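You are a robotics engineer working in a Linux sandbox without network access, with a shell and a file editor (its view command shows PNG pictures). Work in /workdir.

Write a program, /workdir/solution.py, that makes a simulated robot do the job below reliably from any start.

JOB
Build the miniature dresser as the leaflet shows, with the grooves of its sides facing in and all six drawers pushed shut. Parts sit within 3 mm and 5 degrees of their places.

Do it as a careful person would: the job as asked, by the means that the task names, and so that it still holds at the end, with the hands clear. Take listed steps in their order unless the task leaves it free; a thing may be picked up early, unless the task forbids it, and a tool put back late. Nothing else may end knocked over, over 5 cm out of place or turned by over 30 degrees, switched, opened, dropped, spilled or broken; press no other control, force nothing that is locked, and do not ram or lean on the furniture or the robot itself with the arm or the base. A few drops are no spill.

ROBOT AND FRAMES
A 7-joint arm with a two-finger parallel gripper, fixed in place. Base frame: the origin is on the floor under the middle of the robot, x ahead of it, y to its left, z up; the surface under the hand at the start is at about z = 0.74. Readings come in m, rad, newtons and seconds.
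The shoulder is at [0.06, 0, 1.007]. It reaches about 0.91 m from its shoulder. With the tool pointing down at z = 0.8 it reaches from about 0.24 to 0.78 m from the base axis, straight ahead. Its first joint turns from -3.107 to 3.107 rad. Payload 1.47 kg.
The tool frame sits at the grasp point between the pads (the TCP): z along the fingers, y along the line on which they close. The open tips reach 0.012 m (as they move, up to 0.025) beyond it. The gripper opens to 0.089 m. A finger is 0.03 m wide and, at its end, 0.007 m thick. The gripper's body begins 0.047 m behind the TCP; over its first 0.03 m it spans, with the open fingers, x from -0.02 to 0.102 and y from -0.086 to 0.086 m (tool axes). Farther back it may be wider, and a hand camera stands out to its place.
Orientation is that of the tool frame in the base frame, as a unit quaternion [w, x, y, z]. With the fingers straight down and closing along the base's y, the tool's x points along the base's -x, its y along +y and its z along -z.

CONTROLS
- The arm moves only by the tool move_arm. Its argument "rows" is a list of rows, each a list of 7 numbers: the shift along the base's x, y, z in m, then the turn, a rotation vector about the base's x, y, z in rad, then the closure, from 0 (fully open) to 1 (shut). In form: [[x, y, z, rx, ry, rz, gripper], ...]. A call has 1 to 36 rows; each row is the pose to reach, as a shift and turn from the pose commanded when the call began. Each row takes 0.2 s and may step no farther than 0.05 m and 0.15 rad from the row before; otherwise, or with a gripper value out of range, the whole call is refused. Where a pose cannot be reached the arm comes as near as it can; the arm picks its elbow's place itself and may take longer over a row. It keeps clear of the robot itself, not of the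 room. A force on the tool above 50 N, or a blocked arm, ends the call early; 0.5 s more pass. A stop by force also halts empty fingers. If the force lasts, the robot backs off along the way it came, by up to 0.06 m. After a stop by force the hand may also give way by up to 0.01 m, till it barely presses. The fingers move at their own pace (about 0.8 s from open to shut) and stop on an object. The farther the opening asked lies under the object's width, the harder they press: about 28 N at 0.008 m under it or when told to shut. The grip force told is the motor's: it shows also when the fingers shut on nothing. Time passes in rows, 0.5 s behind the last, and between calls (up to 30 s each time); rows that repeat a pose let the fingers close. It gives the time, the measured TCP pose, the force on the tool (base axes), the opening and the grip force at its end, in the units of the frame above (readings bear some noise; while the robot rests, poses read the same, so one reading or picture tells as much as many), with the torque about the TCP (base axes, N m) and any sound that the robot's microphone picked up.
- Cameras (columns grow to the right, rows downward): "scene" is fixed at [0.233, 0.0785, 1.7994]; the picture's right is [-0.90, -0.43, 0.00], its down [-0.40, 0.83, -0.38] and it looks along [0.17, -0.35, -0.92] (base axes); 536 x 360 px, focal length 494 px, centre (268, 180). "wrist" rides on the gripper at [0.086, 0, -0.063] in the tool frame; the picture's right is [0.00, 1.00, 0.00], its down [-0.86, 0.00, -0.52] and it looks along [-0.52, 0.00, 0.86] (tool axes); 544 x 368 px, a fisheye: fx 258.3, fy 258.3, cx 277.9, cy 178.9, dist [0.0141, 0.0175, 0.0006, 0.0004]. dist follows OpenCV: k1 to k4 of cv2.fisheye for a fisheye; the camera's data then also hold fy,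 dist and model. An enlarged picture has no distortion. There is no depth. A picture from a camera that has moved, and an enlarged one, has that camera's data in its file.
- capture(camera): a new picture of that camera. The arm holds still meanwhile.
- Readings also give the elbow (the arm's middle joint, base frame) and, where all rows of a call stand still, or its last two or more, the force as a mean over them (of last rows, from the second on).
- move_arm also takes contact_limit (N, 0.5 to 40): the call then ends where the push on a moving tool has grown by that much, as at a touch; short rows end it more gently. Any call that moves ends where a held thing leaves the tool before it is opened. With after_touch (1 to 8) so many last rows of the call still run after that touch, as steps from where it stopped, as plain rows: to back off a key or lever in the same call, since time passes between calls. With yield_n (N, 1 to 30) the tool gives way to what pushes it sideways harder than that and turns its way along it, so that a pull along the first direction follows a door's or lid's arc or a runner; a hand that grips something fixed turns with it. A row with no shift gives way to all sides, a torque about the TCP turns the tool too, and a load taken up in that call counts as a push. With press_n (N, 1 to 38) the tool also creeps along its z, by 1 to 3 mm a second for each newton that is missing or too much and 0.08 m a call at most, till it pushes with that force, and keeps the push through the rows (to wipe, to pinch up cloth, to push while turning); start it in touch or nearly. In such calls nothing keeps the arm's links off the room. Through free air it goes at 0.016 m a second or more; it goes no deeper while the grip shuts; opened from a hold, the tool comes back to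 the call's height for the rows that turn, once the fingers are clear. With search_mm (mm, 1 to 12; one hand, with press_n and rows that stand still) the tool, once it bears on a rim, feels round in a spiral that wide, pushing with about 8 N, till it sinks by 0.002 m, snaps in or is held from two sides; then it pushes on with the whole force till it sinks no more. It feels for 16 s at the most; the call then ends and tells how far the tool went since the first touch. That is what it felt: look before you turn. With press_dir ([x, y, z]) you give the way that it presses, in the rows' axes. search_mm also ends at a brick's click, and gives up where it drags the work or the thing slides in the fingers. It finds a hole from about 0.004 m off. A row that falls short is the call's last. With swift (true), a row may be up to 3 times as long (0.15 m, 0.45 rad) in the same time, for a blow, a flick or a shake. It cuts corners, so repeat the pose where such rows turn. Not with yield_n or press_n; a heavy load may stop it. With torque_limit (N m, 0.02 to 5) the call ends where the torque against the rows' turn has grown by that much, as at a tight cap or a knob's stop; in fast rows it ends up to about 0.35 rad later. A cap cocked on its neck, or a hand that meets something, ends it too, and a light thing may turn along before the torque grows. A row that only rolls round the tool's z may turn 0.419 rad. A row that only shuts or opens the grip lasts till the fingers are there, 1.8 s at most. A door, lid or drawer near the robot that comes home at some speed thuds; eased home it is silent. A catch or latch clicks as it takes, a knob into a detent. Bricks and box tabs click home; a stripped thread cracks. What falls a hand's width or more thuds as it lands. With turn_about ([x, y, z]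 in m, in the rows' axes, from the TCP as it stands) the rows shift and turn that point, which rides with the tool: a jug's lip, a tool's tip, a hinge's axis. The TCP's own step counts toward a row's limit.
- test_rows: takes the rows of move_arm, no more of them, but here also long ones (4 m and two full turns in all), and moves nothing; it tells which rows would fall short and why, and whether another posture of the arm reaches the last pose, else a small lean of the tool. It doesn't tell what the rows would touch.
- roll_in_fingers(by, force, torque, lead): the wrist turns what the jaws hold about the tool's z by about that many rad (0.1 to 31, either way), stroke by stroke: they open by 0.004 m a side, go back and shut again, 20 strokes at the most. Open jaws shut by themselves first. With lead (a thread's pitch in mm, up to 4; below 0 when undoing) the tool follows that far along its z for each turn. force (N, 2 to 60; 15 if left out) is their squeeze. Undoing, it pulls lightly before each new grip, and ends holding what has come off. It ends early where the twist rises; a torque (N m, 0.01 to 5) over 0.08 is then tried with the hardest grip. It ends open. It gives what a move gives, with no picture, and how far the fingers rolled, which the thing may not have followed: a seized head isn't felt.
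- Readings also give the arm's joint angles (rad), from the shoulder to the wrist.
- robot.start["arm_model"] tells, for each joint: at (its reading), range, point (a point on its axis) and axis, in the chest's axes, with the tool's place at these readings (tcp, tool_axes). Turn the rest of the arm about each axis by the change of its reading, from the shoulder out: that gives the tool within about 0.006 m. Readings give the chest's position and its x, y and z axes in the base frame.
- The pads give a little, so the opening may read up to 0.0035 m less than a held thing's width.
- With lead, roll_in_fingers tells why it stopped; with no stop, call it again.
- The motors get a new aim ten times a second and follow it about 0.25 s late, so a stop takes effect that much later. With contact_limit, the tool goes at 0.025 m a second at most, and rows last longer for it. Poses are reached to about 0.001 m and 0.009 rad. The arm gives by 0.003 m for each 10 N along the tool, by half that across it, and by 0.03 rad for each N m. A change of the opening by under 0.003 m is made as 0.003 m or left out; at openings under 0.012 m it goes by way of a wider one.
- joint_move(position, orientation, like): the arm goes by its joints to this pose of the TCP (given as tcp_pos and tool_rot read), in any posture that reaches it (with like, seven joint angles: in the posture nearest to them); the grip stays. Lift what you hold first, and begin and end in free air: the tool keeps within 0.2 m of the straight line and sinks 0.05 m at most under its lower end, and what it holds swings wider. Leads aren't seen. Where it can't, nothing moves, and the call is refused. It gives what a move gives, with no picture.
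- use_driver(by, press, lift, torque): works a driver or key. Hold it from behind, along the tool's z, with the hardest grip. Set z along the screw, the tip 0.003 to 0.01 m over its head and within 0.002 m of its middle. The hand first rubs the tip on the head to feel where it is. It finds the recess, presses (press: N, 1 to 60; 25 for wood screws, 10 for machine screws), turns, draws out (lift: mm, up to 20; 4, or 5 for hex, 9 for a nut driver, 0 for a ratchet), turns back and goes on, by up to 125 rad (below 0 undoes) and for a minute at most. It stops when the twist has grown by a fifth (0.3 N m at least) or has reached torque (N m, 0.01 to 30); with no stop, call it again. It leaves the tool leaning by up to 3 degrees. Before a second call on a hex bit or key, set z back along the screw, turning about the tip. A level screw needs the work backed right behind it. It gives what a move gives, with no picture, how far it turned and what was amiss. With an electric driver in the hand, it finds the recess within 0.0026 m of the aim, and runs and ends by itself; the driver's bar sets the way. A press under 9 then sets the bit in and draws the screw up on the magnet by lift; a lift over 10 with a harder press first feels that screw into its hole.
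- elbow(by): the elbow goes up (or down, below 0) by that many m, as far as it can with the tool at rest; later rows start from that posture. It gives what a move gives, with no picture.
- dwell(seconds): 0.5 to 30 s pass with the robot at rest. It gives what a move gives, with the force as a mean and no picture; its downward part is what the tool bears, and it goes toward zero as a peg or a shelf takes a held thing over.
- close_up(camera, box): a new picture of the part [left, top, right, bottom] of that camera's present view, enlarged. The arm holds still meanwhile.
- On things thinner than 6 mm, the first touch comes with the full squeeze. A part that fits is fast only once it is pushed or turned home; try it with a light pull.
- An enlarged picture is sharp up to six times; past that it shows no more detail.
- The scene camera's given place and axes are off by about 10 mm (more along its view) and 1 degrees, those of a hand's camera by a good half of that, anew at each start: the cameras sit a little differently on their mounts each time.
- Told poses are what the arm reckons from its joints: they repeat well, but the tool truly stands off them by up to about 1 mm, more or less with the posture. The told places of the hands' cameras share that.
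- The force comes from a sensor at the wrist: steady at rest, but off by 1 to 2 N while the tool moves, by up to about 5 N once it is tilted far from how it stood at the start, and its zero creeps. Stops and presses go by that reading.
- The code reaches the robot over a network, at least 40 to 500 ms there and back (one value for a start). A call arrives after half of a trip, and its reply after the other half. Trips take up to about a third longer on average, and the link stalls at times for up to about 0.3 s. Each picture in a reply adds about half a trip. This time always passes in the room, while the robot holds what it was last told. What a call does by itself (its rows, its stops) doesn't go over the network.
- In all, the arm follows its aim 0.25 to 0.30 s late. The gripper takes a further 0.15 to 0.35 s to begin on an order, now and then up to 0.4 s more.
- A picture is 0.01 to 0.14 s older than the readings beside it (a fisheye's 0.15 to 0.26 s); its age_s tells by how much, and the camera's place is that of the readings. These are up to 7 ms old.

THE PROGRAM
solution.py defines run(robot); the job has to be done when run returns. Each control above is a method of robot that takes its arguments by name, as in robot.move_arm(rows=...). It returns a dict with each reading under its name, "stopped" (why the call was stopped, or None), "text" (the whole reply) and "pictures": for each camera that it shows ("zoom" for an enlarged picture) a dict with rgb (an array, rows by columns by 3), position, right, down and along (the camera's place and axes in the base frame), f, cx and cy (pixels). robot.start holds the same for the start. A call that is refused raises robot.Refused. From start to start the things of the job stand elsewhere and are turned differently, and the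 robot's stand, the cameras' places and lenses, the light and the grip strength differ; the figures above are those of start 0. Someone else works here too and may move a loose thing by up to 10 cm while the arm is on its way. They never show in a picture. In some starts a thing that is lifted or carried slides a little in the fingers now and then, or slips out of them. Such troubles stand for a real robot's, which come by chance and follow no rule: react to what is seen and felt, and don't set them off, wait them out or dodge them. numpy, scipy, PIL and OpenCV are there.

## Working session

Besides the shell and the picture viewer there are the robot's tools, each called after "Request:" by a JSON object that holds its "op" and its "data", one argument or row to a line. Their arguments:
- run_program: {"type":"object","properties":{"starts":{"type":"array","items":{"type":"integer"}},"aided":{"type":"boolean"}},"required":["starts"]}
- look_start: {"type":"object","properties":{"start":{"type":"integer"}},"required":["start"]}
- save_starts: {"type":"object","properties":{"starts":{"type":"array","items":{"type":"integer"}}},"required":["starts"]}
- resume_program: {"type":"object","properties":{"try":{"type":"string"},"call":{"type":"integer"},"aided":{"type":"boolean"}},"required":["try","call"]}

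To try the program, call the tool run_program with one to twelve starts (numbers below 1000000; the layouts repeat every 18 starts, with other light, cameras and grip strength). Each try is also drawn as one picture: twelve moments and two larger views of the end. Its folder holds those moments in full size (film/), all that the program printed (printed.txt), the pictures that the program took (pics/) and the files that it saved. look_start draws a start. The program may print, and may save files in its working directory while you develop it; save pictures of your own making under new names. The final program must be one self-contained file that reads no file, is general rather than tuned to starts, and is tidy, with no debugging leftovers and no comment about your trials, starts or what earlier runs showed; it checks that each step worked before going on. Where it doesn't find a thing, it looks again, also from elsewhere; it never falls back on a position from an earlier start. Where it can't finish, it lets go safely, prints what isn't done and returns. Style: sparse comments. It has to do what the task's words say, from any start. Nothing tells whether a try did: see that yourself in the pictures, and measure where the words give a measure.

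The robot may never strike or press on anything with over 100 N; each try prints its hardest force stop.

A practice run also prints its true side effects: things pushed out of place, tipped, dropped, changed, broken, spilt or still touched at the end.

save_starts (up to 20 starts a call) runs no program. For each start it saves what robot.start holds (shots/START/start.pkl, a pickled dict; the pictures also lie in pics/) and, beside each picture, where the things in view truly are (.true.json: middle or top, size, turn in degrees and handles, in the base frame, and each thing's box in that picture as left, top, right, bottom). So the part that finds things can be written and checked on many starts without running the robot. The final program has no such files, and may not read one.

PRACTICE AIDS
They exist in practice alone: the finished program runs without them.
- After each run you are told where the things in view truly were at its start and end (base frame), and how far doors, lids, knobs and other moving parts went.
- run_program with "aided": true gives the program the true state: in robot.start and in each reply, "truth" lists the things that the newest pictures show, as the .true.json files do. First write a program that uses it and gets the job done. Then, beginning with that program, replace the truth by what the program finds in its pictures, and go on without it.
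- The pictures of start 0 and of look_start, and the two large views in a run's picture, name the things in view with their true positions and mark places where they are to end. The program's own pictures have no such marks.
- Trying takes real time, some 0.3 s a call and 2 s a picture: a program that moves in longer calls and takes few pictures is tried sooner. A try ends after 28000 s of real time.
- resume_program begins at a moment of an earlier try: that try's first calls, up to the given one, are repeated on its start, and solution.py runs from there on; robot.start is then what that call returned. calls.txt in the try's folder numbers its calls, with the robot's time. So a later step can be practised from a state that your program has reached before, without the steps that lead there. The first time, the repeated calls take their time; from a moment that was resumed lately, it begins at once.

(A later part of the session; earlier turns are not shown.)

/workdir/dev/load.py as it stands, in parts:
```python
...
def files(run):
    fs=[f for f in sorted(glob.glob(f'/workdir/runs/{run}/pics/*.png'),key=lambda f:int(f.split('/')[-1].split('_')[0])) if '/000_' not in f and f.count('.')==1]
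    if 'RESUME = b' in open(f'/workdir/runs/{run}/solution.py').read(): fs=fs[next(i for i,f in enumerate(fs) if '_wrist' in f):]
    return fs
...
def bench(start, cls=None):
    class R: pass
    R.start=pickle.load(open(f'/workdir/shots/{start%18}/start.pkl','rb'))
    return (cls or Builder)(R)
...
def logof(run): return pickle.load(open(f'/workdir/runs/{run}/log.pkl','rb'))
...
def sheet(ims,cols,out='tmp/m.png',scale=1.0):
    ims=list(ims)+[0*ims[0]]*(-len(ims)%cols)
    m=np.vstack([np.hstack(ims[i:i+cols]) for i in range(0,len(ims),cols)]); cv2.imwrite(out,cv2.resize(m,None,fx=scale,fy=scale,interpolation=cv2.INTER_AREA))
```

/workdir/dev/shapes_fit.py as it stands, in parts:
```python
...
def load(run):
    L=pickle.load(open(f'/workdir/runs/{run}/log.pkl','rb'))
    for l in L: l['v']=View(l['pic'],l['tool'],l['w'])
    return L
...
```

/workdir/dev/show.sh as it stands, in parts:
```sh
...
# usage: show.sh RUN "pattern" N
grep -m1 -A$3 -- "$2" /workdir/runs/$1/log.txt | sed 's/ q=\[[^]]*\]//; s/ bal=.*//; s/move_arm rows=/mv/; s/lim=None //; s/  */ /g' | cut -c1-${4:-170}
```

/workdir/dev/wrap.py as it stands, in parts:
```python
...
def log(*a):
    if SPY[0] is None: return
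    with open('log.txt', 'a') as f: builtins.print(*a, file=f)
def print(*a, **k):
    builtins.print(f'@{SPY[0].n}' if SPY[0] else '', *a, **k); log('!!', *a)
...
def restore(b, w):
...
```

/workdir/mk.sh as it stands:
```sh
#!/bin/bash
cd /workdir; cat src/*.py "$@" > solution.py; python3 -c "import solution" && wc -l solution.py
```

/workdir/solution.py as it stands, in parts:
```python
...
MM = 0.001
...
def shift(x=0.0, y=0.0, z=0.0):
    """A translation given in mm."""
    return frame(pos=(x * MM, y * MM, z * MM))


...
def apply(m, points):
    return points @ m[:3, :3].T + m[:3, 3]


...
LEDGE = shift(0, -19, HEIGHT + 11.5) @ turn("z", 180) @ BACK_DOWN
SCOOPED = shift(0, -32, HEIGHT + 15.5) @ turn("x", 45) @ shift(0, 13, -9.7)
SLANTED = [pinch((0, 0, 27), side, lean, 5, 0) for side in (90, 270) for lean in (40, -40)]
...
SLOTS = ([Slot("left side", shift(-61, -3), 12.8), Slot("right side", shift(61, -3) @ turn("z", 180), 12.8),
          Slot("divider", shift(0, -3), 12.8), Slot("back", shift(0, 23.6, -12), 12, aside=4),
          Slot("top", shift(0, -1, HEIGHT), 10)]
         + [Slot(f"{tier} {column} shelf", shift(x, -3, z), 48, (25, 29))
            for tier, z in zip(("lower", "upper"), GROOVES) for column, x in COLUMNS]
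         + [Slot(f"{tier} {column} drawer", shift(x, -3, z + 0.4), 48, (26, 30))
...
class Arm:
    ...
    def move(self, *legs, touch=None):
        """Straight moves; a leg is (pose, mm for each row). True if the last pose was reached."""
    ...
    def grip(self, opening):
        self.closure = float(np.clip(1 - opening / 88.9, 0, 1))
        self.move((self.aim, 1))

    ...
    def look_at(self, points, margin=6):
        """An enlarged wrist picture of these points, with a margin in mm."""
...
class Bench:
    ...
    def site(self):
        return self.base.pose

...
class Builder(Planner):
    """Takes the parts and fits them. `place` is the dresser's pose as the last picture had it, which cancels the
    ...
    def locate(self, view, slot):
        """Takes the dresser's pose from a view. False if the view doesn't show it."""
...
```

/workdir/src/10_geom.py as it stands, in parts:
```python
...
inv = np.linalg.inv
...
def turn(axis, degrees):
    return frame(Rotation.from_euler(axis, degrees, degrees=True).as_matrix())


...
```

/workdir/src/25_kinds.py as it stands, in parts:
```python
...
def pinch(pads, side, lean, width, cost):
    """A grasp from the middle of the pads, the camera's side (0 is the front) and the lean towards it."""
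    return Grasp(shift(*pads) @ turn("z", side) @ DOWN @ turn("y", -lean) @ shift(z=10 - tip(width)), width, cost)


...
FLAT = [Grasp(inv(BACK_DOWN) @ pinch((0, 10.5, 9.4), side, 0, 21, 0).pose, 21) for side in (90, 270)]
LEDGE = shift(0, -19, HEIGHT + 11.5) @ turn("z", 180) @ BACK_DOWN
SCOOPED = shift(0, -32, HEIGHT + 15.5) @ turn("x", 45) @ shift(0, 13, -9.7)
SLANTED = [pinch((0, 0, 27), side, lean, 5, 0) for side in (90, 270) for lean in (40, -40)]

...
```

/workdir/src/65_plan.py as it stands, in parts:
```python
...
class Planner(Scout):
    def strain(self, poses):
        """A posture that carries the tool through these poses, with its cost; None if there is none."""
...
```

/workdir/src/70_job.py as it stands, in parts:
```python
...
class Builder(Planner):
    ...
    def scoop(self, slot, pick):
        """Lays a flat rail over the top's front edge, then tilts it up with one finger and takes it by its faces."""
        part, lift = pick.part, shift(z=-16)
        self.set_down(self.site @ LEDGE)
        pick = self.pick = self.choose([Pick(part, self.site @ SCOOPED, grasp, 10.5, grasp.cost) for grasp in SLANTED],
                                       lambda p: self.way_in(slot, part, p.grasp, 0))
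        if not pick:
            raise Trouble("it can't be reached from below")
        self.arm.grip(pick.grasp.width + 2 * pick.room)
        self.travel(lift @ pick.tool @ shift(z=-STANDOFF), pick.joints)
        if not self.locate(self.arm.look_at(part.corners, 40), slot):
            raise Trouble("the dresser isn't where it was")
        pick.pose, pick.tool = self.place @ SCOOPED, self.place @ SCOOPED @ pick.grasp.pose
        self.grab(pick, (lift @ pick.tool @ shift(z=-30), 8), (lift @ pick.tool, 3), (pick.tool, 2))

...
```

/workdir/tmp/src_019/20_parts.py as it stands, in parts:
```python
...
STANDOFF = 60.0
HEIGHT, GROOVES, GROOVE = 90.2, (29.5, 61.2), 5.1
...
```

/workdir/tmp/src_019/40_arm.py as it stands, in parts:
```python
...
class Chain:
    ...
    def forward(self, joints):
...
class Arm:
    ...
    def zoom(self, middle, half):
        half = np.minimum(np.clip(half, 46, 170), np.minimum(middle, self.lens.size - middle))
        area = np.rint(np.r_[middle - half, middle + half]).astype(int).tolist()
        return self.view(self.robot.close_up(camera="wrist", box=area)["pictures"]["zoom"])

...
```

Request:
{"op": "resume_program", "data": {
  "try": "019_start74",
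  "call": 741
}}

```text
start 74: the program ran to its end; ended at 1402 s after 105 calls; force stops 0; side effects: none; picture: runs/020_start74/film.png
truly, at the start (base frame, m): dresser side middle [0.415, 0.35, 0.805], turned -90.0 degrees; dresser divider middle [0.415, 0.415, 0.805], turned -90.0 degrees; dresser side middle [0.415, 0.48, 0.805], turned 90.0 degrees; dresser back middle [0.502, 0.47, 0.8], turned -90.0 degrees; dresser top middle [0.312, 0.375, 0.762], turned -90.0 degrees; gallery rail middle [0.33, 0.535, 0.763], turned -90.0 degrees; drawer shelf middle [0.31, 0.065, 0.76], turned -90.0 degrees; drawer shelf middle [0.31, -0.015, 0.76], turned -90.0 degrees; drawer shelf middle [0.31, -0.095, 0.76], turned -90.0 degrees; drawer shelf middle [0.31, -0.175, 0.76], turned -90.0 degrees; miniature drawer middle [0.518, 0.065, 0.762], turned -151.0 degrees; miniature drawer middle [0.262, 0.138, 0.762], turned 177.0 degrees; miniature drawer middle [0.576, -0.162, 0.76], turned -166.0 degrees; miniature drawer middle [0.413, -0.005, 0.762], turned -164.0 degrees; miniature drawer middle [0.432, -0.229, 0.76], turned -164.0 degrees; miniature drawer middle [0.399, -0.132, 0.762], turned 111.0 degrees
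truly, at the end (base frame, m): dresser side middle [0.472, 0.26, 0.813], turned -89.0 degrees; dresser divider middle [0.472, 0.199, 0.813], turned -89.0 degrees; dresser side middle [0.473, 0.138, 0.813], turned 91.0 degrees; dresser back middle [0.5, 0.2, 0.807], turned -89.0 degrees; dresser top middle [0.474, 0.2, 0.863], turned -89.0 degrees; gallery rail middle [0.452, 0.2, 0.87], turned 90.0 degrees; miniature drawer middle [0.468, 0.168, 0.845], turned -89.0 degrees; miniature drawer middle [0.468, 0.168, 0.813], turned -89.0 degrees; miniature drawer middle [0.468, 0.231, 0.813], turned -89.0 degrees; miniature drawer middle [0.467, 0.231, 0.845], turned -89.0 degrees; dresser board middle [0.405, 0.2, 0.75], turned -90.0 degrees; dresser leaflet middle [0.681, 0.213, 0.873], turned -91.0 degrees
@28 rail: the fingers didn't get hold of the rail
@44 make room rail
@44 rail: no rail can be brought to its place
@56 make room rail
@56 rail: no rail can be brought to its place
@68 make room rail
@68 rail: no rail can be brought to its place
@80 make room rail
@80 rail: no rail can be brought to its place
@92 make room rail
@92 rail: no rail can be brought to its place
@104 make room rail
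@104 rail: no rail can be brought to its place
@104 Stopped: the rail couldn't be fitted.
@104 drift [0.69 7.56] 0.6
@105 Not done: rail.
@105 t 1401.5
```

```bash
cd /workdir && grep -B0 -A62 -m1 "== rail" runs/020_start74/log.txt | sed 's/ bal=.*//; s/move_arm rows=/mv/; s/lim=None //; s/  */ /g' | cut -c1-210; python3 - <<'E'
from dev.load import *
fs=sorted(glob.glob('runs/020_start74/fit_*.jpg'))[:6]; print(fs)
ims=[cv2.imread(f) for f in fs]+[cv2.imread(f) for f in files('020_start74')[5:7]]
sheet([cv2.resize(i,(400,400)) for i in ims],4)
E
```

```text
== rail mark 2 t=1262
 take rail[-163. 0. -17.][ 9. -124. -122.] cost 1.77 room 9 g [ 0. -24. 11.] [ 0. 1. -0.] [ 0.72 0.43 0. 1.85 0.01 0.87 -1. ]
 route slack 1.01 z 272
 [3] mv10 t=1265.3 p=[474.4 364.8 836.1] F=[ 0.3 -0.4 -0.2] w=88.4 q=[ 0.53 0.45 0.21 1.85 -0.11 0.88 -0.93] 
 OFF [ 1.22 -0.64 0.19] 0.2297808221738383
 [4] mv1 t=1267.5 p=[472.8 365.5 835.8] F=[ 0.3 -0.5 0. ] w=38.5 q=[ 0.54 0.44 0.21 1.85 -0.11 0.88 -0.93] 
 fit 1 @6 rail: d=[-0.28 0.16 -0.37][-0.84 0.09 0.11] sup=0.75
 [7] mv11 lim=6.0 t=1271.9 p=[472.8 365.6 775.4] F=[ 0.8 -0.2 0.3] w=38.5 q=[ 0.54 0.56 0.2 1.87 -0.13 0.75 -0.92] 
 [8] mv1 t=1273.3 p=[472.8 365.3 775.4] F=[ 0.4 -0.3 0.2] w=20.7 q=[ 0.54 0.56 0.2 1.87 -0.13 0.75 -0.92] 
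 [9] mv5 t=1274.9 p=[472.5 365.2 801.1] F=[ 0.5 -0.3 -0.4] w=20.7 q=[ 0.53 0.51 0.21 1.87 -0.12 0.81 -0.92] 
 fit 2 @11 rail held: d=[0.21 0.4 0.09][-0.12 -0.13 -0.26] sup=0.73
 set down [ 0.7 -11.49 101.7 ]
 route slack 1.23 z 160
 [12] mv25 t=1282.2 p=[459.5 237.3 932.6] F=[ 0.4 -0.2 -0.2] w=20.7 q=[0.53 0.03 0.01 2.11 0. 1.02 1.31] 
 [13] mv6 t=1284.0 p=[446.3 200.4 928.7] F=[ 0.3 -0.1 -0.3] w=20.7 q=[ 0.48 -0.07 -0. 2.23 0. 0.98 2.04] 
 [14] mv1 t=1284.8 p=[446.7 200.4 919.5] F=[ 0.5 -0.4 -0.2] w=20.7 q=[ 0.48 -0.05 -0. 2.24 0. 0.96 2.04] 
 fit 3 @16 rail held: d=[-1.07 0.22 -0.2 ][-0.17 0.15 -0.18] sup=0.70
 [17] mv13 lim=4.0 t=1289.3 p=[446.8 199.4 894.9] F=[ 0.2 -0.6 3.3] w=20.7 q=[ 0.48 -0.03 0. 2.29 -0. 0.87 2.04] 
 OFF [0.46 0.75 1.93] 0.3450701656390266
 [18] mv1 t=1290.5 p=[445.7 199.2 893.6] F=[-0.7 -0.4 2.2] w=28.9 q=[ 0.48 -0.02 0. 2.29 -0. 0.87 2.04] 
 [19] mv8 t=1292.7 p=[445.9 198.6 953.2] F=[ 0.4 -0.3 0. ] w=29.2 q=[ 0.47 -0.1 0.01 2.19 -0. 1.05 2.03] 
 [20] mv1 t=1294.2 p=[445.9 198.6 953.1] F=[ 0.4 -0.3 0. ] w=25.9 q=[ 0.47 -0.1 0.01 2.19 -0. 1.05 2.03] 
 route slack 1.23 z 184
 [21] mv13 t=1297.5 p=[400.3 151.2 919.7] F=[ 0. -0.3 0. ] w=25.9 q=[ 0.79 -0.62 -0.49 2.9 1.8 0.26 -0.18] 
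 planned [ 0.33 -0.56 -0.06 2.93 1.8 0.49 -0.07]
 [22] joint_move rows=0 t=1298.9 p=[401.2 151.7 919.7] F=[ 0.1 -0.4 0.1] w=25.9 q=[ 0.34 -0.56 -0.07 2.92 1.8 0.49 -0.08] 
 fit 4 @24 base+: d=[-0.06 0.13 -0.28][ 0.04 -0.05 -0.05] sup=0.79
 [25] mv24 lim=6.0 t=1306.1 p=[432.8 190.7 903.5] F=[ 0. -0.3 -0.1] w=25.9 q=[ 0.35 -0.3 0.01 2.77 2.07 0.5 -0.28] 
 [26] mv1 t=1307.5 p=[432.9 190.4 903.3] F=[ 0.2 -0.3 -0.1] w=0.0 q=[ 0.35 -0.3 0.02 2.77 2.07 0.49 -0.28] 
 [27] mv1 t=1309.0 p=[432.9 190.5 903.3] F=[ 0. -0.3 0.1] w=25.9 q=[ 0.35 -0.3 0.02 2.77 2.07 0.49 -0.28] 
 [28] mv7 t=1311.0 p=[401.1 151.4 920.4] F=[ 0.1 -0.5 -0.2] w=25.9 q=[ 0.34 -0.56 -0.06 2.92 1.81 0.49 -0.08] 
!! rail: the fingers didn't get hold of the rail
 route slack 1.22 z 200
 [29] mv17 t=1315.2 p=[419.3 249.6 969.2] F=[ 0.5 -1.2 -0.1] w=25.9 q=[ 0.19 0.01 0.68 2.07 -0.54 1.3 2.12] 
 planned [ 0.86 0.01 -0. 2.07 -0.53 1.3 2.11]
 [30] joint_move rows=0 t=1316.8 p=[418.6 249.9 968.9] F=[ 0.4 -1. -0.1] w=25.9 q=[ 0.19 0.01 0.68 2.07 -0.54 1.3 2.12] 
 [31] mv1 t=1317.6 p=[419. 250.6 959.9] F=[ 0.4 -1.1 0. ] w=25.9 q=[ 0.19 0.03 0.68 2.08 -0.55 1.28 2.14] 
 [32] mv1 t=1319.4 p=[418.9 250.6 959.9] F=[ 0.5 -1.2 0. ] w=88.8 q=[ 0.19 0.03 0.68 2.08 -0.55 1.28 2.14] 
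 [35] mv5 t=1322.2 p=[422.1 114. 960.6] F=[ 0.4 -1.3 0. ] w=88.8 q=[ 0.09 -0.33 0.46 2.43 -0.46 1.05 1.82] 
 route slack 1.22 z 192
 [38] mv6 t=1325.4 p=[314.7 192.9 960.1] F=[ 0.5 -1. -0.1] w=88.8 q=[ 0.27 -0.45 0.65 2.46 -0.27 1.23 2. ] 
 planned [ 0.96 -0.34 0.03 2.44 -0.49 1.33 2.21]
 [39] joint_move rows=0 t=1327.0 p=[314.5 192.5 960.3] F=[ 0.5 -1.2 -0.2] w=88.8 q=[ 0.98 -0.35 0.01 2.44 -0.5 1.33 2.22] 
 judge rail[ -0. -16. 102.][ 1. 127. -126.] 0.67 views 2 like 0.81
 FOUND 16 rail[ -0. -16. 102.][ 1. 127. -126.]
 route slack 1.25 z 192
 [42] mv7 t=1330.5 p=[ 455.9 234.6 1040.9] F=[ 0.6 -1.2 0.1] w=88.8 q=[ 0.86 0.01 -0.07 1.88 -0.52 1.44 1.95] 
 fit 5 @44 base+: d=[-0.07 -0.49 -0.03][-0. -0. 0.05] sup=0.84
 fit 6 @44 base+: d=[-0.07 -0.49 -0.03][-0. -0. 0.05] sup=0.84
 fit 7 @44 base+: d=[-0.21 0.32 0.02][ 0. -0.01 0.55] sup=0.26
 fit 8 @44 base+: d=[-0.76 -0.05 0.06][0.01 0. 1.48] sup=0.25
 fit 9 @44 base+: d=[2.18 0.01 0.06][ 0. 0. -1.08] sup=0.37
 fit 10 @44 base+: d=[ 2.7 -0.53 0.03][ 0. -0. -2.34] sup=0.46
== rail mark 44 t=1332
!! make room rail
!! rail: no rail can be brought to its place
 [45] mv5 t=1335.0 p=[460.2 330.9 960.4] F=[ 0.9 -1. 0.4] w=88.8 q=[ 0.92 0.31 -0.01 1.71 -0.51 1.37 2.11] 
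 [48] mv5 t=1337.8 p=[481.8 204.7 960. ] F=[ 0.5 -1.1 -0.3] w=88.8 q=[ 0.78 0.06 -0.09 2.05 -0.57 1.19 1.99] 
 [51] mv5 t=1340.6 p=[369.3 284.8 960.3] F=[ 0.5 -1.3 -0.4] w=88.8 q=[ 0.93 0.02 0.07 2.08 -0.49 1.34 2.23] 
 judge rail[ 0. -16. 102.][ -0. 127. -127.] 0.73 views 3 like 0.89
 FOUND 16 rail[ 0. -16. 102.][ -0. 127. -127.]
 [54] mv5 t=1343.7 p=[ 454.9 234.5 1040.2] F=[ 0.3 -1.2 -0.3] w=88.8 q=[ 0.81 0. -0.02 1.89 -0.52 1.43 1.96] 
 fit 11 @56 base+: d=[ 0.22 0.03 -0.03][-0. -0. 0.] sup=0.83
 ['runs/020_start74/fit_001_0.jpg', 'runs/020_start74/fit_002_0.jpg', 'runs/020_start74/fit_003_0.jpg', 'runs/020_start74/fit_004_0.jpg', 'runs/020_start74/fit_005_0.jpg', 'runs/020_start74/fit_006_0.jpg']
```

View /workdir/tmp/m.png

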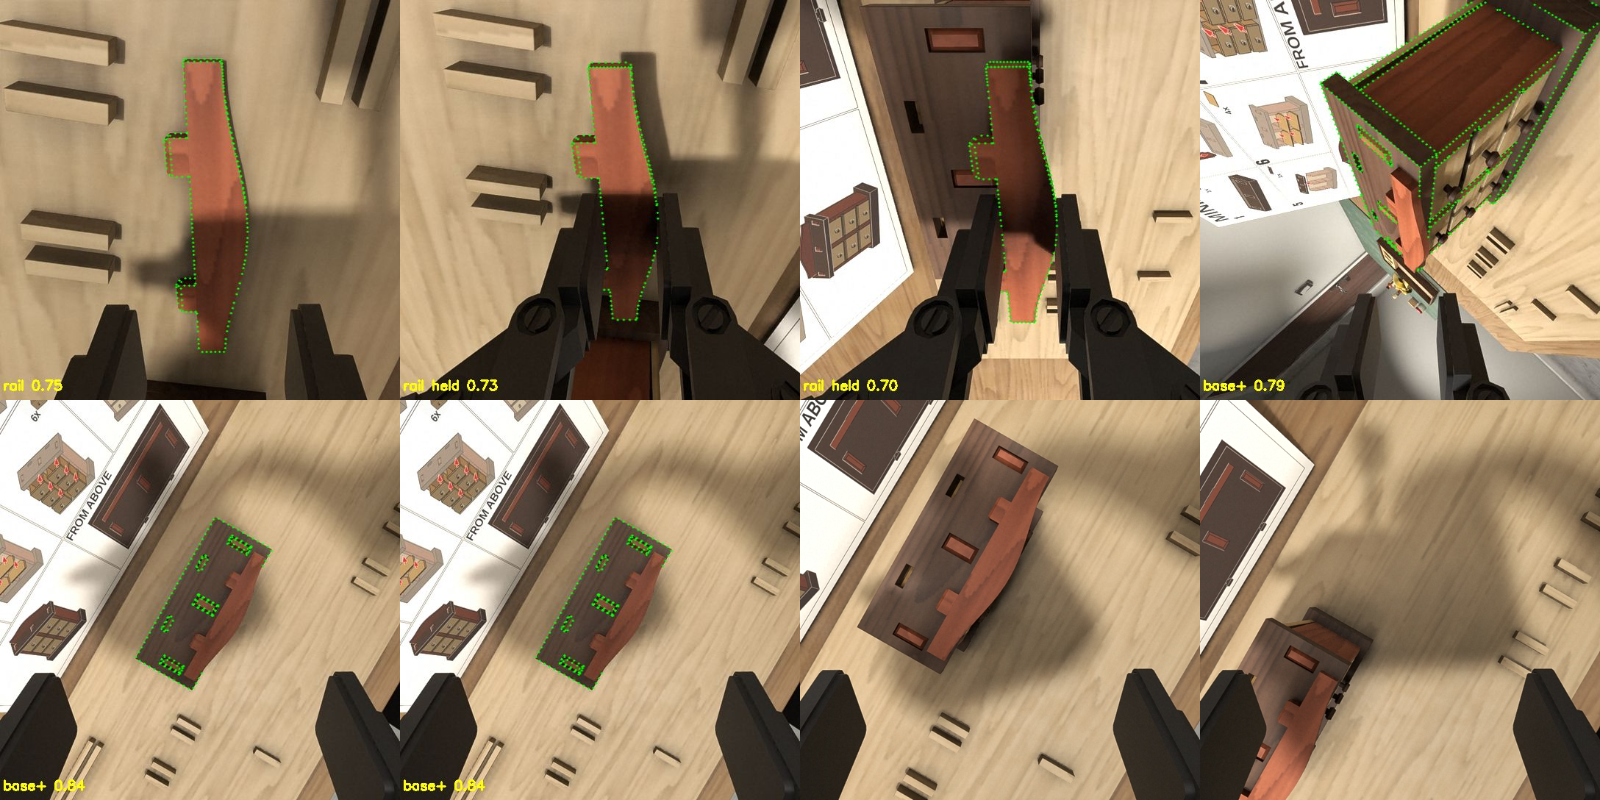

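```bash
cd /workdir && sed -n '738,770p' runs/020_start74/calls.txt | cut -c1-120; cat > tmp/e.py <<'E'
def snap(b, pts):
    b.arm.look_at(pts, 10); log('SNAP', SPY[0].n)
def main(b):
    import pickle
    slot=SLOTS[-1]; part=[p for p in b.parts if p.kind.name=='rail'][0]
    part.pose=b.site@LEDGE
    b.locate(b.arm.look_at(part.corners, 40), slot)
    tool=b.place@SCOOPED@SLANTED[0].pose
    pts=apply(b.place, np.array([[-20,-45,90],[20,-10,120]])*MM)
    b.arm.move((shift(z=-16)@tool@shift(z=-30),8),(shift(z=-16)@tool@shift(z=-8),3),touch=6); snap(b,pts)
    for z in (-16,-12,-8,-4,0):
        b.arm.move((shift(z=z)@tool,2),touch=6); snap(b,pts)
    b.arm.grip(15); snap(b,pts)
    b.arm.grip(0); snap(b,pts)
    Builder.withdraw=lambda b:None
Builder.withdraw=lambda b:None
E
./mk.sh dev/wrap.py tmp/e.py; python3 - <<'E'
import pickle
L=pickle.load(open('runs/020_start74/log.pkl','rb')); w=L['fits'][4]['world']
open('/workdir/solution.py','a').write(f'\nRESUME = {pickle.dumps(w)!r}\n')
E
```

```text
738 1256.1 s close_up
739 1259.4 s move_arm
740 1260.5 s dwell
741 1260.6 s close_up
742 1261.7 s dwell
743 1261.8 s capture
744 1265.3 s move_arm
745 1267.5 s move_arm
746 1268.6 s dwell
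747 1268.7 s close_up
748 1271.9 s move_arm
749 1273.3 s move_arm
750 1274.9 s move_arm
751 1276.0 s dwell
752 1276.0 s close_up
753 1282.2 s move_arm
754 1284.0 s move_arm
755 1284.8 s move_arm
756 1285.9 s dwell
757 1285.9 s close_up
758 1289.3 s move_arm
759 1290.5 s move_arm
760 1292.7 s move_arm
761 1294.2 s move_arm
762 1297.5 s move_arm
763 1298.9 s joint_move
764 1300.0 s dwell
765 1300.0 s close_up
766 1306.1 s move_arm
767 1307.5 s move_arm
768 1309.0 s move_arm
769 1311.0 s move_arm
770 1315.2 s move_arm
1932 solution.py
```

Request:
{"op": "resume_program", "data": {
  "try": "020_start74",
  "call": 765
}}

```text
start 74: the program ran to its end; ended at 1324 s after 28 calls; force stops 0; side effects: none; picture: runs/021_start74/film.png
truly, at the start (base frame, m): dresser side middle [0.415, 0.35, 0.805], turned -90.0 degrees; dresser divider middle [0.415, 0.415, 0.805], turned -90.0 degrees; dresser side middle [0.415, 0.48, 0.805], turned 90.0 degrees; dresser back middle [0.502, 0.47, 0.8], turned -90.0 degrees; dresser top middle [0.312, 0.375, 0.762], turned -90.0 degrees; gallery rail middle [0.33, 0.535, 0.763], turned -90.0 degrees; drawer shelf middle [0.31, 0.065, 0.76], turned -90.0 degrees; drawer shelf middle [0.31, -0.015, 0.76], turned -90.0 degrees; drawer shelf middle [0.31, -0.095, 0.76], turned -90.0 degrees; drawer shelf middle [0.31, -0.175, 0.76], turned -90.0 degrees; miniature drawer middle [0.518, 0.065, 0.762], turned -151.0 degrees; miniature drawer middle [0.262, 0.138, 0.762], turned 177.0 degrees; miniature drawer middle [0.576, -0.162, 0.76], turned -166.0 degrees; miniature drawer middle [0.413, -0.005, 0.762], turned -164.0 degrees; miniature drawer middle [0.432, -0.229, 0.76], turned -164.0 degrees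; miniature drawer middle [0.399, -0.132, 0.762], turned 111.0 degrees
truly, at the end (base frame, m): dresser side middle [0.472, 0.26, 0.813], turned -89.0 degrees; dresser divider middle [0.472, 0.199, 0.813], turned -89.0 degrees; dresser side middle [0.473, 0.138, 0.813], turned 91.0 degrees; dresser back middle [0.5, 0.2, 0.807], turned -89.0 degrees; dresser top middle [0.474, 0.2, 0.863], turned -89.0 degrees; gallery rail middle [0.457, 0.201, 0.87], turned 91.0 degrees; miniature drawer middle [0.468, 0.168, 0.845], turned -89.0 degrees; miniature drawer middle [0.468, 0.168, 0.813], turned -89.0 degrees; miniature drawer middle [0.468, 0.231, 0.782], turned -89.0 degrees; miniature drawer middle [0.468, 0.231, 0.813], turned -89.0 degrees; miniature drawer middle [0.469, 0.169, 0.782], turned -89.0 degrees; miniature drawer middle [0.468, 0.231, 0.845], turned -89.0 degrees; dresser plinth middle [0.475, 0.2, 0.759], turned -89.0 degrees; dresser board middle [0.405, 0.2, 0.75], turned -90.0 degrees; dresser leaflet middle [0.681, 0.213, 0.873], turned -91.0 degrees
@28 Not done: rail.
@28 t 1323.6
```

```bash
cd /workdir && python3 - <<'E'
from dev.load import *
fs=sorted(glob.glob('runs/021_start74/pics/*zoom.png'))[-8:]; print(fs)
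ims=[cv2.imread(f) for f in fs]
sheet([cv2.resize((255*(i/255)**0.6).astype(np.uint8),(400,400)) for i in ims],4)
E
```

```text
 ['runs/021_start74/pics/830_zoom.png', 'runs/021_start74/pics/833_zoom.png', 'runs/021_start74/pics/836_zoom.png', 'runs/021_start74/pics/839_zoom.png', 'runs/021_start74/pics/842_zoom.png', 'runs/021_start74/pics/845_zoom.png', 'runs/021_start74/pics/848_zoom.png', 'runs/021_start74/pics/851_zoom.png']
```

View /workdir/tmp/m.png

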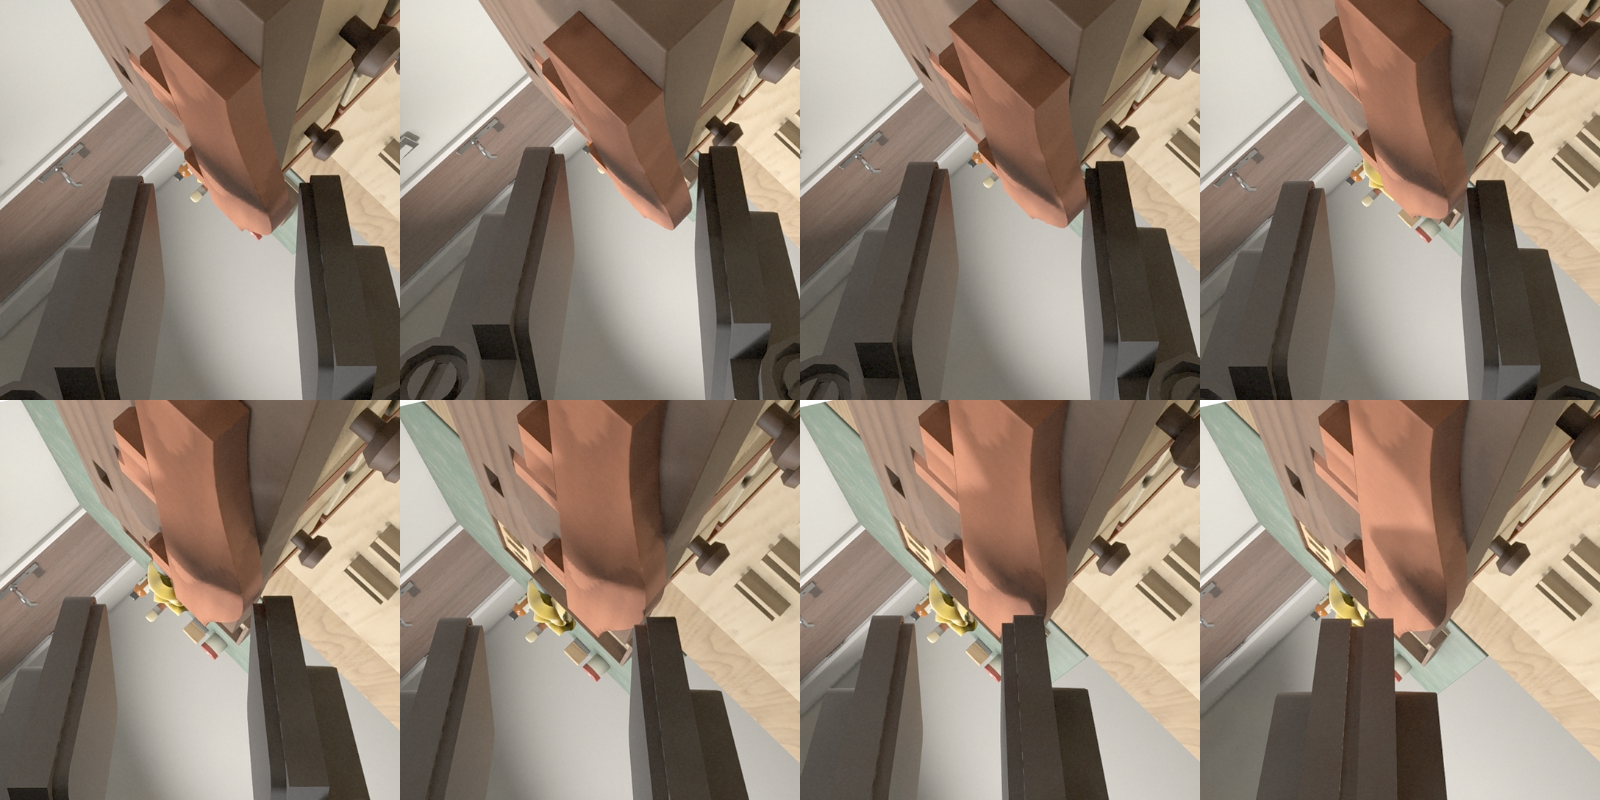

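```bash
cd /workdir && cat > tmp/t.py <<'E'
from dev.load import *
for s in (72,73,74,76,79,80,82):
    run=glob.glob(f'runs/01[89]_start{s}')[0][5:]
    w=list(logof(run)['marks'].values())[-1]
    b=bench(s); restore(b,w); print(s)
    for side in (90,270):
      for lean in (0,30,-30,50,-50):
        tool=b.site@shift(0,-31.5,100)@turn('x',72)@pinch((0,0,12),side,lean,5,0).pose
        way=b.strain([tool@shift(z=-STANDOFF),tool,shift(z=25)@tool])
        if way and way.cost<1.3:
            pts=b.arm.chain.forward(way.joints)[1]
            print('  ',side,lean,f"{way.cost:.1f} q={np.round(way.joints,2)} wrist", (apply(inv(b.site),pts[5])/MM).round())
E
python3 -m tmp.t
```

```text
 72
    90 30 0.8 q=[-1.07 -0.29 -0.06  2.99  2.12  1.03 -1.03] wrist [ 127. -306.  258.]
    90 -30 1.0 q=[-0.01 -0.04  0.04  2.74 -1.62  1.25 -2.19] wrist [-123. -309.  256.]
    90 50 0.2 q=[-1.36  0.08 -0.02  2.69  1.58  1.35 -0.94] wrist [ 217. -253.  237.]
    90 -50 0.9 q=[ 0.1   0.29 -0.01  2.37 -1.28  1.49 -2.28] wrist [-215. -257.  234.]
    270 30 0.5 q=[-0.01 -0.04  0.04  2.74 -1.62  1.25  0.96] wrist [-123. -309.  256.]
    270 -30 1.0 q=[-1.07 -0.28 -0.06  2.99  2.12  1.03  2.11] wrist [ 127. -306.  258.]
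    270 50 0.4 q=[ 0.1   0.29 -0.01  2.37 -1.28  1.49  0.86] wrist [-215. -257.  234.]
    270 -50 0.4 q=[-1.36  0.08 -0.03  2.69  1.58  1.35  2.2 ] wrist [ 218. -253.  237.]
 73
    90 -30 0.3 q=[ 1.58  0.28 -0.02  2.32 -1.63  1.21 -2.3 ] wrist [-117. -314.  252.]
    90 50 0.6 q=[ 0.57  0.22  0.    2.48  1.91  1.2  -0.9 ] wrist [ 216. -255.  236.]
    90 -50 0.3 q=[ 1.7   0.58 -0.08  1.92 -1.28  1.48 -2.46] wrist [-208. -267.  227.]
    270 30 0.4 q=[ 1.58  0.28 -0.02  2.32 -1.63  1.21  0.85] wrist [-117. -314.  252.]
    270 50 0.4 q=[ 1.7   0.58 -0.08  1.92 -1.28  1.48  0.68] wrist [-208. -268.  227.]
    270 -50 1.1 q=[ 0.57  0.22 -0.    2.48  1.91  1.2   2.24] wrist [ 216. -255.  235.]
 74
    90 -30 1.0 q=[ 1.25  0.17  0.01  2.47 -1.25  1.44 -2.22] wrist [-121. -311.  254.]
    90 50 1.0 q=[-0.08 -0.23 -0.06  3.03  2.    1.2  -1.02] wrist [ 221. -248.  239.]
    90 -50 1.0 q=[ 1.24  0.48 -0.03  2.07 -1.01  1.67 -2.33] wrist [-213. -260.  233.]
    270 0 1.2 q=[ 1.   -0.34  0.07  2.99 -1.88  1.03  1.09] wrist [  35. -328.  267.]
    270 30 0.5 q=[ 1.25  0.17  0.01  2.47 -1.25  1.44  0.92] wrist [-121. -311.  254.]
    270 50 0.5 q=[ 1.24  0.48 -0.03  2.07 -1.01  1.67  0.82] wrist [-213. -260.  233.]
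    270 -50 1.0 q=[-0.08 -0.23 -0.07  3.03  2.    1.2   2.12] wrist [ 221. -248.  239.]
 76
    90 -30 0.4 q=[ 1.1  -0.08  0.05  2.79 -1.36  1.37 -2.17] wrist [-124. -309.  256.]
    90 50 0.9 q=[-0.6  -0.12 -0.05  2.93  1.52  1.37 -0.99] wrist [ 219. -250.  238.]
    90 -50 0.2 q=[ 1.11  0.26  0.    2.42 -1.1   1.58 -2.23] wrist [-216. -255.  236.]
    270 30 0.5 q=[ 1.1  -0.08  0.05  2.79 -1.36  1.37  0.97] wrist [-124. -309.  256.]
    270 50 0.4 q=[ 1.11  0.26  0.    2.42 -1.1   1.58  0.91] wrist [-216. -255.  236.]
 79
    90 50 0.6 q=[-0.77 -0.05 -0.04  2.84  1.38  1.42 -0.98] wrist [ 219. -251.  237.]
    90 -50 0.9 q=[ 1.03  0.18  0.01  2.54 -1.15  1.54 -2.2 ] wrist [-217. -253.  236.]
    270 30 0.9 q=[ 0.99 -0.2   0.06  2.92 -1.42  1.33  0.97] wrist [-124. -309.  256.]
    270 50 0.4 q=[ 1.03  0.18  0.01  2.55 -1.15  1.54  0.94] wrist [-217. -253.  236.]
    270 -50 0.5 q=[-0.77 -0.05 -0.04  2.84  1.38  1.42  2.16] wrist [ 219. -251.  238.]
 80
    90 30 0.6 q=[ 0.69  0.14 -0.02  2.5   2.3   0.94 -1.03] wrist [ 127. -306.  258.]
    90 -30 0.3 q=[ 1.38  0.28 -0.01  2.32 -1.82  1.1  -2.28] wrist [-118. -313.  252.]
    90 50 0.6 q=[ 0.43  0.37  0.04  2.26  1.76  1.22 -0.82] wrist [ 213. -260.  233.]
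    90 -50 0.3 q=[ 1.55  0.57 -0.09  1.95 -1.42  1.38 -2.46] wrist [-208. -268.  227.]
    270 30 0.3 q=[ 1.38  0.28 -0.02  2.32 -1.82  1.1   0.86] wrist [-118. -313.  252.]
    270 50 0.4 q=[ 1.55  0.57 -0.09  1.95 -1.42  1.38  0.68] wrist [-208. -268.  227.]
    270 -50 1.1 q=[0.43 0.37 0.04 2.26 1.76 1.22 2.33] wrist [ 213. -260.  232.]
 82
    90 30 0.8 q=[ 0.67 -0.14 -0.05  2.84  2.29  0.98 -1.08] wrist [ 130. -304.  259.]
    90 -30 0.4 q=[ 1.54  0.1   0.02  2.57 -1.67  1.22 -2.22] wrist [-121. -311.  255.]
    90 50 0.4 q=[ 0.37  0.15 -0.01  2.59  1.72  1.29 -0.92] wrist [ 217. -254.  236.]
    90 -50 0.4 q=[ 1.67  0.41 -0.04  2.2  -1.31  1.48 -2.34] wrist [-212. -261.  232.]
    270 30 0.2 q=[ 1.54  0.1   0.02  2.57 -1.67  1.22  0.92] wrist [-121. -311.  254.]
    270 50 0.3 q=[ 1.67  0.41 -0.04  2.2  -1.31  1.48  0.8 ] wrist [-212. -261.  232.]
    270 -50 0.9 q=[ 0.37  0.15 -0.01  2.59  1.72  1.29  2.22] wrist [ 217. -254.  236.]
```

```bash
cd /workdir && python3 - <<'E'
from tmp.sub import sub
f='src/25_kinds.py'
sub(f,'''LEDGE = shift(0, -19, HEIGHT + 11.5)''','''LEDGE = shift(0, -19.5, HEIGHT + 11.5)''')
sub(f,'''SCOOPED = shift(0, -32, HEIGHT + 15.5) @ turn("x", 45) @ shift(0, 13, -9.7)
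SLANTED = [pinch((0, 0, 27), side''','''SCOOPED = shift(0, -31.5, HEIGHT + 11) @ turn("x", 73) @ shift(0, 8.5, -11.5)
SLANTED = [pinch((0, 0, 28.8), side''')
f='src/70_job.py'
sub(f,'shift(z=-16)\n','shift(z=-6.5)\n')
sub(f,'grasp, 10.5, grasp.cost)','grasp, 6, 0)')
E
./mk.sh dev/wrap.py; python3 dev/resume.py 019_start74 741
```

```text
1916 solution.py
```

Request:
{"op": "resume_program", "data": {
  "try": "019_start74",
  "call": 741
}}

```text
start 74: the program ran to its end; ended at 1386 s after 83 calls; force stops 0; side effects: none; picture: runs/022_start74/film.png
truly, at the start (base frame, m): dresser side middle [0.415, 0.35, 0.805], turned -90.0 degrees; dresser divider middle [0.415, 0.415, 0.805], turned -90.0 degrees; dresser side middle [0.415, 0.48, 0.805], turned 90.0 degrees; dresser back middle [0.502, 0.47, 0.8], turned -90.0 degrees; dresser top middle [0.312, 0.375, 0.762], turned -90.0 degrees; gallery rail middle [0.33, 0.535, 0.763], turned -90.0 degrees; drawer shelf middle [0.31, 0.065, 0.76], turned -90.0 degrees; drawer shelf middle [0.31, -0.015, 0.76], turned -90.0 degrees; drawer shelf middle [0.31, -0.095, 0.76], turned -90.0 degrees; drawer shelf middle [0.31, -0.175, 0.76], turned -90.0 degrees; miniature drawer middle [0.518, 0.065, 0.762], turned -151.0 degrees; miniature drawer middle [0.262, 0.138, 0.762], turned 177.0 degrees; miniature drawer middle [0.576, -0.162, 0.76], turned -166.0 degrees; miniature drawer middle [0.413, -0.005, 0.762], turned -164.0 degrees; miniature drawer middle [0.432, -0.229, 0.76], turned -164.0 degrees; miniature drawer middle [0.399, -0.132, 0.762], turned 111.0 degrees
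truly, at the end (base frame, m): dresser side middle [0.472, 0.261, 0.813], turned -89.0 degrees; dresser divider middle [0.472, 0.199, 0.813], turned -89.0 degrees; dresser side middle [0.473, 0.138, 0.813], turned 91.0 degrees; dresser top middle [0.474, 0.2, 0.863], turned -89.0 degrees; gallery rail middle [0.493, 0.2, 0.874], turned 91.0 degrees; drawer shelf middle [0.473, 0.231, 0.83], turned 91.0 degrees; drawer shelf middle [0.473, 0.169, 0.798], turned 91.0 degrees; drawer shelf middle [0.473, 0.169, 0.83], turned 91.0 degrees; drawer shelf middle [0.473, 0.23, 0.798], turned 91.0 degrees; miniature drawer middle [0.471, 0.168, 0.845], turned -89.0 degrees; miniature drawer middle [0.468, 0.169, 0.813], turned -89.0 degrees; miniature drawer middle [0.468, 0.231, 0.782], turned -89.0 degrees; miniature drawer middle [0.467, 0.231, 0.813], turned -89.0 degrees; miniature drawer middle [0.469, 0.169, 0.782], turned -89.0 degrees; miniature drawer middle [0.47, 0.231, 0.845], turned -89.0 degrees; dresser leaflet middle [0.681, 0.213, 0.873], turned -91.0 degrees
@82 drift [0.32 7.31] 0.7
@83 The dresser is built and its drawers are shut.
@83 t 1386.2
```

```bash
cd /workdir && grep -A150 -m1 "set down" runs/022_start74/log.txt | sed 's/ q=\[[^]]*\]//; s/ bal=.*//; s/move_arm rows=/mv/; s/lim=None //; s/  */ /g' | cut -c1-130; python3 - <<'E'
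from dev.load import *
fs=sorted(glob.glob('runs/022_start74/fit_*.jpg')); fs=[fs[k] for k in (3,5,7,8,11,12,15,17)]; print(fs)
ims=[cv2.imread(f) for f in fs]
sheet([cv2.resize(i,(400,400)) for i in ims],4)
E
```

```text
 set down [ 0.71 -11.99 101.7 ]
 route slack 1.23 z 160
 [12] mv25 t=1281.1 p=[459.2 236.9 932.1] F=[ 0.4 -0.4 -0.2] w=20.7 
 [13] mv6 t=1282.9 p=[446.3 199.5 928.8] F=[ 0.2 -0.2 -0.4] w=20.7 
 [14] mv1 t=1283.7 p=[446.9 199.9 919.5] F=[ 0.4 -0.3 0. ] w=20.7 
 fit 3 @16 rail held: d=[-0.77 0.26 -0.23][-0.11 0.36 -0.35] sup=0.73
 [17] mv13 lim=4.0 t=1288.3 p=[446.3 199.5 894.5] F=[-0.4 -0.5 3. ] w=20.7 
 OFF [0.81 0.7 1.72] 0.2097287880461204
 [18] mv1 t=1289.5 p=[445. 199.2 893.4] F=[-0.9 -0.4 2.2] w=28.9 
 [19] mv8 t=1291.7 p=[445.3 198.7 953.1] F=[ 0.3 -0.4 -0.2] w=28.9 
 [20] mv1 t=1293.0 p=[445.3 198.8 952.9] F=[ 0.4 -0.3 -0.2] w=16.6 
 route slack 1.06 z 200
 [21] mv22 t=1298.3 p=[376.2 234.7 960.7] F=[ 0.6 -2.4 0.1] w=16.6 
 [22] mv1 t=1299.2 p=[375. 247.3 968.6] F=[ 0.4 -2.7 0.2] w=16.6 
 planned [ 1.28 0.14 -0.01 2.29 -1.12 1.65 0.72]
 [23] joint_move rows=0 t=1300.3 p=[374.9 246.7 968.6] F=[ 0.4 -2.3 0.2] w=16.6 
 [24] mv3 t=1301.5 p=[374.9 247.1 893. ] F=[ 0.5 -2.5 0.1] w=16.6 
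 fit 4 @26 base+: d=[ 0.68 -0.25 -0.12][-0.11 -0.09 -0.19] sup=0.72
 [27] mv18 lim=6.0 t=1307.5 p=[419.7 208.5 887. ] F=[ 0.3 -2.4 0.1] w=17.0 
 [28] mv1 t=1309.0 p=[419.2 208.3 886.5] F=[ 0.4 -2.5 0.2] w=5.2 
 [29] mv6 t=1310.8 p=[419.4 208.3 911.2] F=[ 0.3 -2.6 0. ] w=4.8 
 fit 5 @31 rail held: d=[0.01 0.88 0.02][ 0.69 -0.01 -1.01] sup=0.45
 fit 6 @31 rail held: d=[ 0.51 -0.02 0.51][-0. -0.22 -0.01] sup=0.51
 route slack 1.23 z 200
 [32] mv14 t=1316.4 p=[492.1 209.4 968.6] F=[ 0.5 -1.6 -0.3] w=4.8 
 [33] mv2 t=1317.4 p=[492.3 209. 932. ] F=[ 0.7 -1.1 0.2] w=4.8 
 fit 7 @35 rail held: d=[0.01 0.39 0.01][ 0.27 -0.01 -0.51] sup=0.55
 fit 8 @35 rail held: d=[ 1.97 -0.01 -0. ][-0. -0.21 -0.01] sup=0.82
 fit 9 @35 base+: d=[-0.28 -0.27 -0.13][-0. -0.06 0.17] sup=0.80
 gauge True 22.5 22.9
 [36] mv5 lim=6.0 t=1320.7 p=[492.7 207.8 919.7] F=[ 0.5 -1.4 0.1] w=4.8 
 fit 10 @38 rail held: d=[0.01 0.61 0.01][ 0.23 -0.01 -0.55] sup=0.56
 fit 11 @38 rail held: d=[ 2.06 -0. 0.19][ 0. -0.25 0. ] sup=0.80
 fit 12 @38 base+: d=[-0.11 0.21 -0.32][-0.01 -0.08 0.03] sup=0.73
 gauge True 10.4 10.5
 [39] mv1 lim=6.0 t=1323.1 p=[492.7 207.7 919.5] F=[ 0.4 -1.5 0. ] w=4.8 
 [40] mv13 lim=5.0 t=1326.3 p=[493.2 208.2 909.4] F=[-0.1 -1.6 4.1] w=4.8 
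 OFF [0.58 0.56 1.83] 0.2585154752689921
 fit 13 @42 rail held: d=[0.01 0.43 0. ][ 0.09 -0. -0.57] sup=0.58
 fit 14 @42 rail held: d=[ 0.91 -0.02 1.17][-0. -0.48 -0.01] sup=0.69
 fit 15 @42 base+: d=[-0.44 0.27 0. ][-0.08 -0.07 -0.04] sup=0.68
 gauge True -0.2 0.2
 pushed in: out -0.01 stop 0
 [43] mv1 t=1329.6 p=[493.1 208.1 909.4] F=[ 0.4 -1.4 0.1] w=12.9 
 [44] mv8 t=1331.8 p=[491.4 246.1 953.5] F=[ 0.7 -1.5 -0.2] w=12.9 
 OFF [-0.89 -0.41 -2.07] 0.2292166243302723
== rail mark 44 t=1332
 fit 16 @46 base+: d=[ 0.18 -0.2 -0.12][-0.04 -0.07 -0.02] sup=0.76
 fit 17 @46 rail: d=[-0.18 0.18 0.3 ][-0.31 -0.01 0.09] sup=0.78
 EXAMINED rail out 0.3 True site [1.21 6.82] 0.5
 [47] mv1 t=1335.0 p=[491.7 245.9 953.7] F=[ 0.8 -1.5 -0.2] w=79.5 
 route slack 1.22 z 200
 [48] mv8 t=1337.4 p=[482.6 200.4 968.6] F=[ 0.2 -0.2 0.1] w=79.5 
 [49] mv2 t=1338.4 p=[482.3 199.8 916.5] F=[ 0.7 -0.4 0.4] w=79.5 
 fit 18 @51 base+: d=[-0.53 0.3 -0.29][-0.08 -0.02 0.08] sup=0.76
 [52] mv13 lim=4.0 t=1343.0 p=[471.4 200.1 857.4] F=[ 0.4 -0.2 0.1] w=79.5 
 [53] mv8 lim=4.0 t=1345.3 p=[464.4 199.8 857.1] F=[ 0.6 -0.2 0. ] w=79.5 
 [54] mv3 t=1346.5 p=[472. 200.4 857.3] F=[ 0.6 -0.2 -0.1] w=79.5 
 [55] mv8 t=1348.7 p=[483. 200.2 916.7] F=[ 0.6 -0.3 -0.1] w=79.5 
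 route slack 1.17 z 160
 [56] mv15 t=1352.5 p=[394.8 200. 930.8] F=[ 0.5 -0.5 -0.1] w=79.5 
== bottom left drawer mark 56 t=1352
 fit 19 @58 base+: d=[-0.01 0.28 -0.12][-0.02 -0.06 0.01] sup=0.73
 fit 20 @58 drawer: d=[-0.01 -0.49 -0. ][ 0.02 -0. -0.01] sup=0.72
 EXAMINED bottom left drawer out 0.5 True site [0.69 7.41] 0.6
== bottom right drawer mark 58 t=1354
 fit 21 @60 base+: d=[ 0.01 -0.18 0.18][-0.01 -0.01 0.03] sup=0.77
 fit 22 @60 drawer: d=[-0.12 -0.19 -0.01][ 0.03 -0. -0.08] sup=0.71
 EXAMINED bottom right drawer out 0.2 True site [0.69 7.21] 0.6
== middle left drawer mark 60 t=1355
 fit 23 @62 base+: d=[ 0. 0.37 -0.28][ 0.01 -0.03 0.13] sup=0.68
 fit 24 @62 drawer: d=[-0.12 -0.92 -0. ][ 0.02 -0. -0.09] sup=0.66
 EXAMINED middle left drawer out 0.9 True site [0.64 7.66] 0.7
== middle right drawer mark 62 t=1357
 fit 25 @64 base+: d=[ 0.03 -0.47 -0.06][-0.02 -0.03 0.02] sup=0.70
 fit 26 @64 drawer: d=[ 0. -0.94 -0.01][ 0.03 -0. 0.01] sup=0.74
 EXAMINED middle right drawer out 0.9 True site [0.68 7.18] 0.8
== upper left drawer mark 64 t=1358
 fit 27 @66 base+: d=[-0.06 0.42 -0.11][ 0.1 -0.03 -0.07] sup=0.75
 fit 28 @66 drawer: d=[ 0.08 -1.92 -0.03][ 0.05 -0. 0.06] sup=0.77
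 EXAMINED upper left drawer out 1.9 True site [0.68 7.66] 0.7
 [67] mv1 t=1362.5 p=[395. 199.8 930.7] F=[ 0.5 -0.5 -0.1] w=21.5 
 [68] mv3 t=1363.7 p=[406.4 230. 860.1] F=[-0.1 -0.8 -0.4] w=21.5 
 [69] mv10 lim=9.0 t=1366.3 p=[428.1 230.1 860.4] F=[ 0.2 -0.8 -0.1] w=21.5 
 [70] mv6 t=1368.2 p=[400.1 230.2 902.6] F=[ 0.7 -0.4 -0.2] w=21.5 
 [71] mv1 t=1369.8 p=[400.1 230.4 902.5] F=[ 0.7 -0.4 -0.4] w=72.5 
 fit 29 @73 base+: d=[-0.1 -0.19 -0.04][ 0.1 -0.07 -0.12] sup=0.77
 fit 30 @73 drawer: d=[-0.04 1.24 -0.02][ 0.04 -0. -0.04] sup=0.72
 EXAMINED upper left drawer out -1.2 True site [0.71 7.53] 0.6
== upper right drawer mark 73 t=1371
 fit 31 @75 base+: d=[-0.07 -0.12 -0.02][ 0.05 -0.02 0.11] sup=0.69
 fit 32 @75 drawer: d=[-0.03 -2.17 -0.04][ 0.04 -0. 0.01] sup=0.76
 EXAMINED upper right drawer out 2.2 True site [0.61 7.4 ] 0.7
 [76] mv1 t=1374.5 p=[400.1 230.4 902.5] F=[ 0.6 -0.4 -0.3] w=21.8 
 [77] mv3 t=1375.8 p=[407. 168.6 860.2] F=[ 0.3 -0.7 -0.4] w=21.8 
 [78] mv9 lim=9.0 t=1378.2 p=[428.6 168.5 860.5] F=[ 0.4 -0.5 -0.4] w=21.8 
 [79] mv6 t=1380.2 p=[400.8 168.2 902.7] F=[ 0.4 -0.5 -0.3] w=21.8 
 [80] mv1 t=1381.8 p=[400.9 168.2 902.8] F=[ 0.5 -0.4 -0.3] w=72.5 
 fit 33 @82 base+: d=[-0.31 -0.19 -0.04][ 0.08 -0.01 -0.02] sup=0.70
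 fit 34 @82 drawer: d=[ 0. 1.3 -0.01][ 0.03 -0. 0. ] sup=0.75
 EXAMINED upper right drawer out -1.3 True site [0.32 7.31] 0.7
!! drift [0.32 7.31] 0.7
 route slack 1.22 z 134
 [83] mv10 t=1386.2 p=[ 516. 200.8 1040.2] F=[ 0.6 -0.2 -0.3] w=72.5 
!! The dresser is built and its drawers are shut.
!! t 1386.2
 ['runs/022_start74/fit_004_0.jpg', 'runs/022_start74/fit_006_0.jpg', 'runs/022_start74/fit_008_0.jpg', 'runs/022_start74/fit_009_0.jpg', 'runs/022_start74/fit_012_0.jpg', 'runs/022_start74/fit_013_0.jpg', 'runs/022_start74/fit_016_0.jpg', 'runs/022_start74/fit_018_0.jpg']
```

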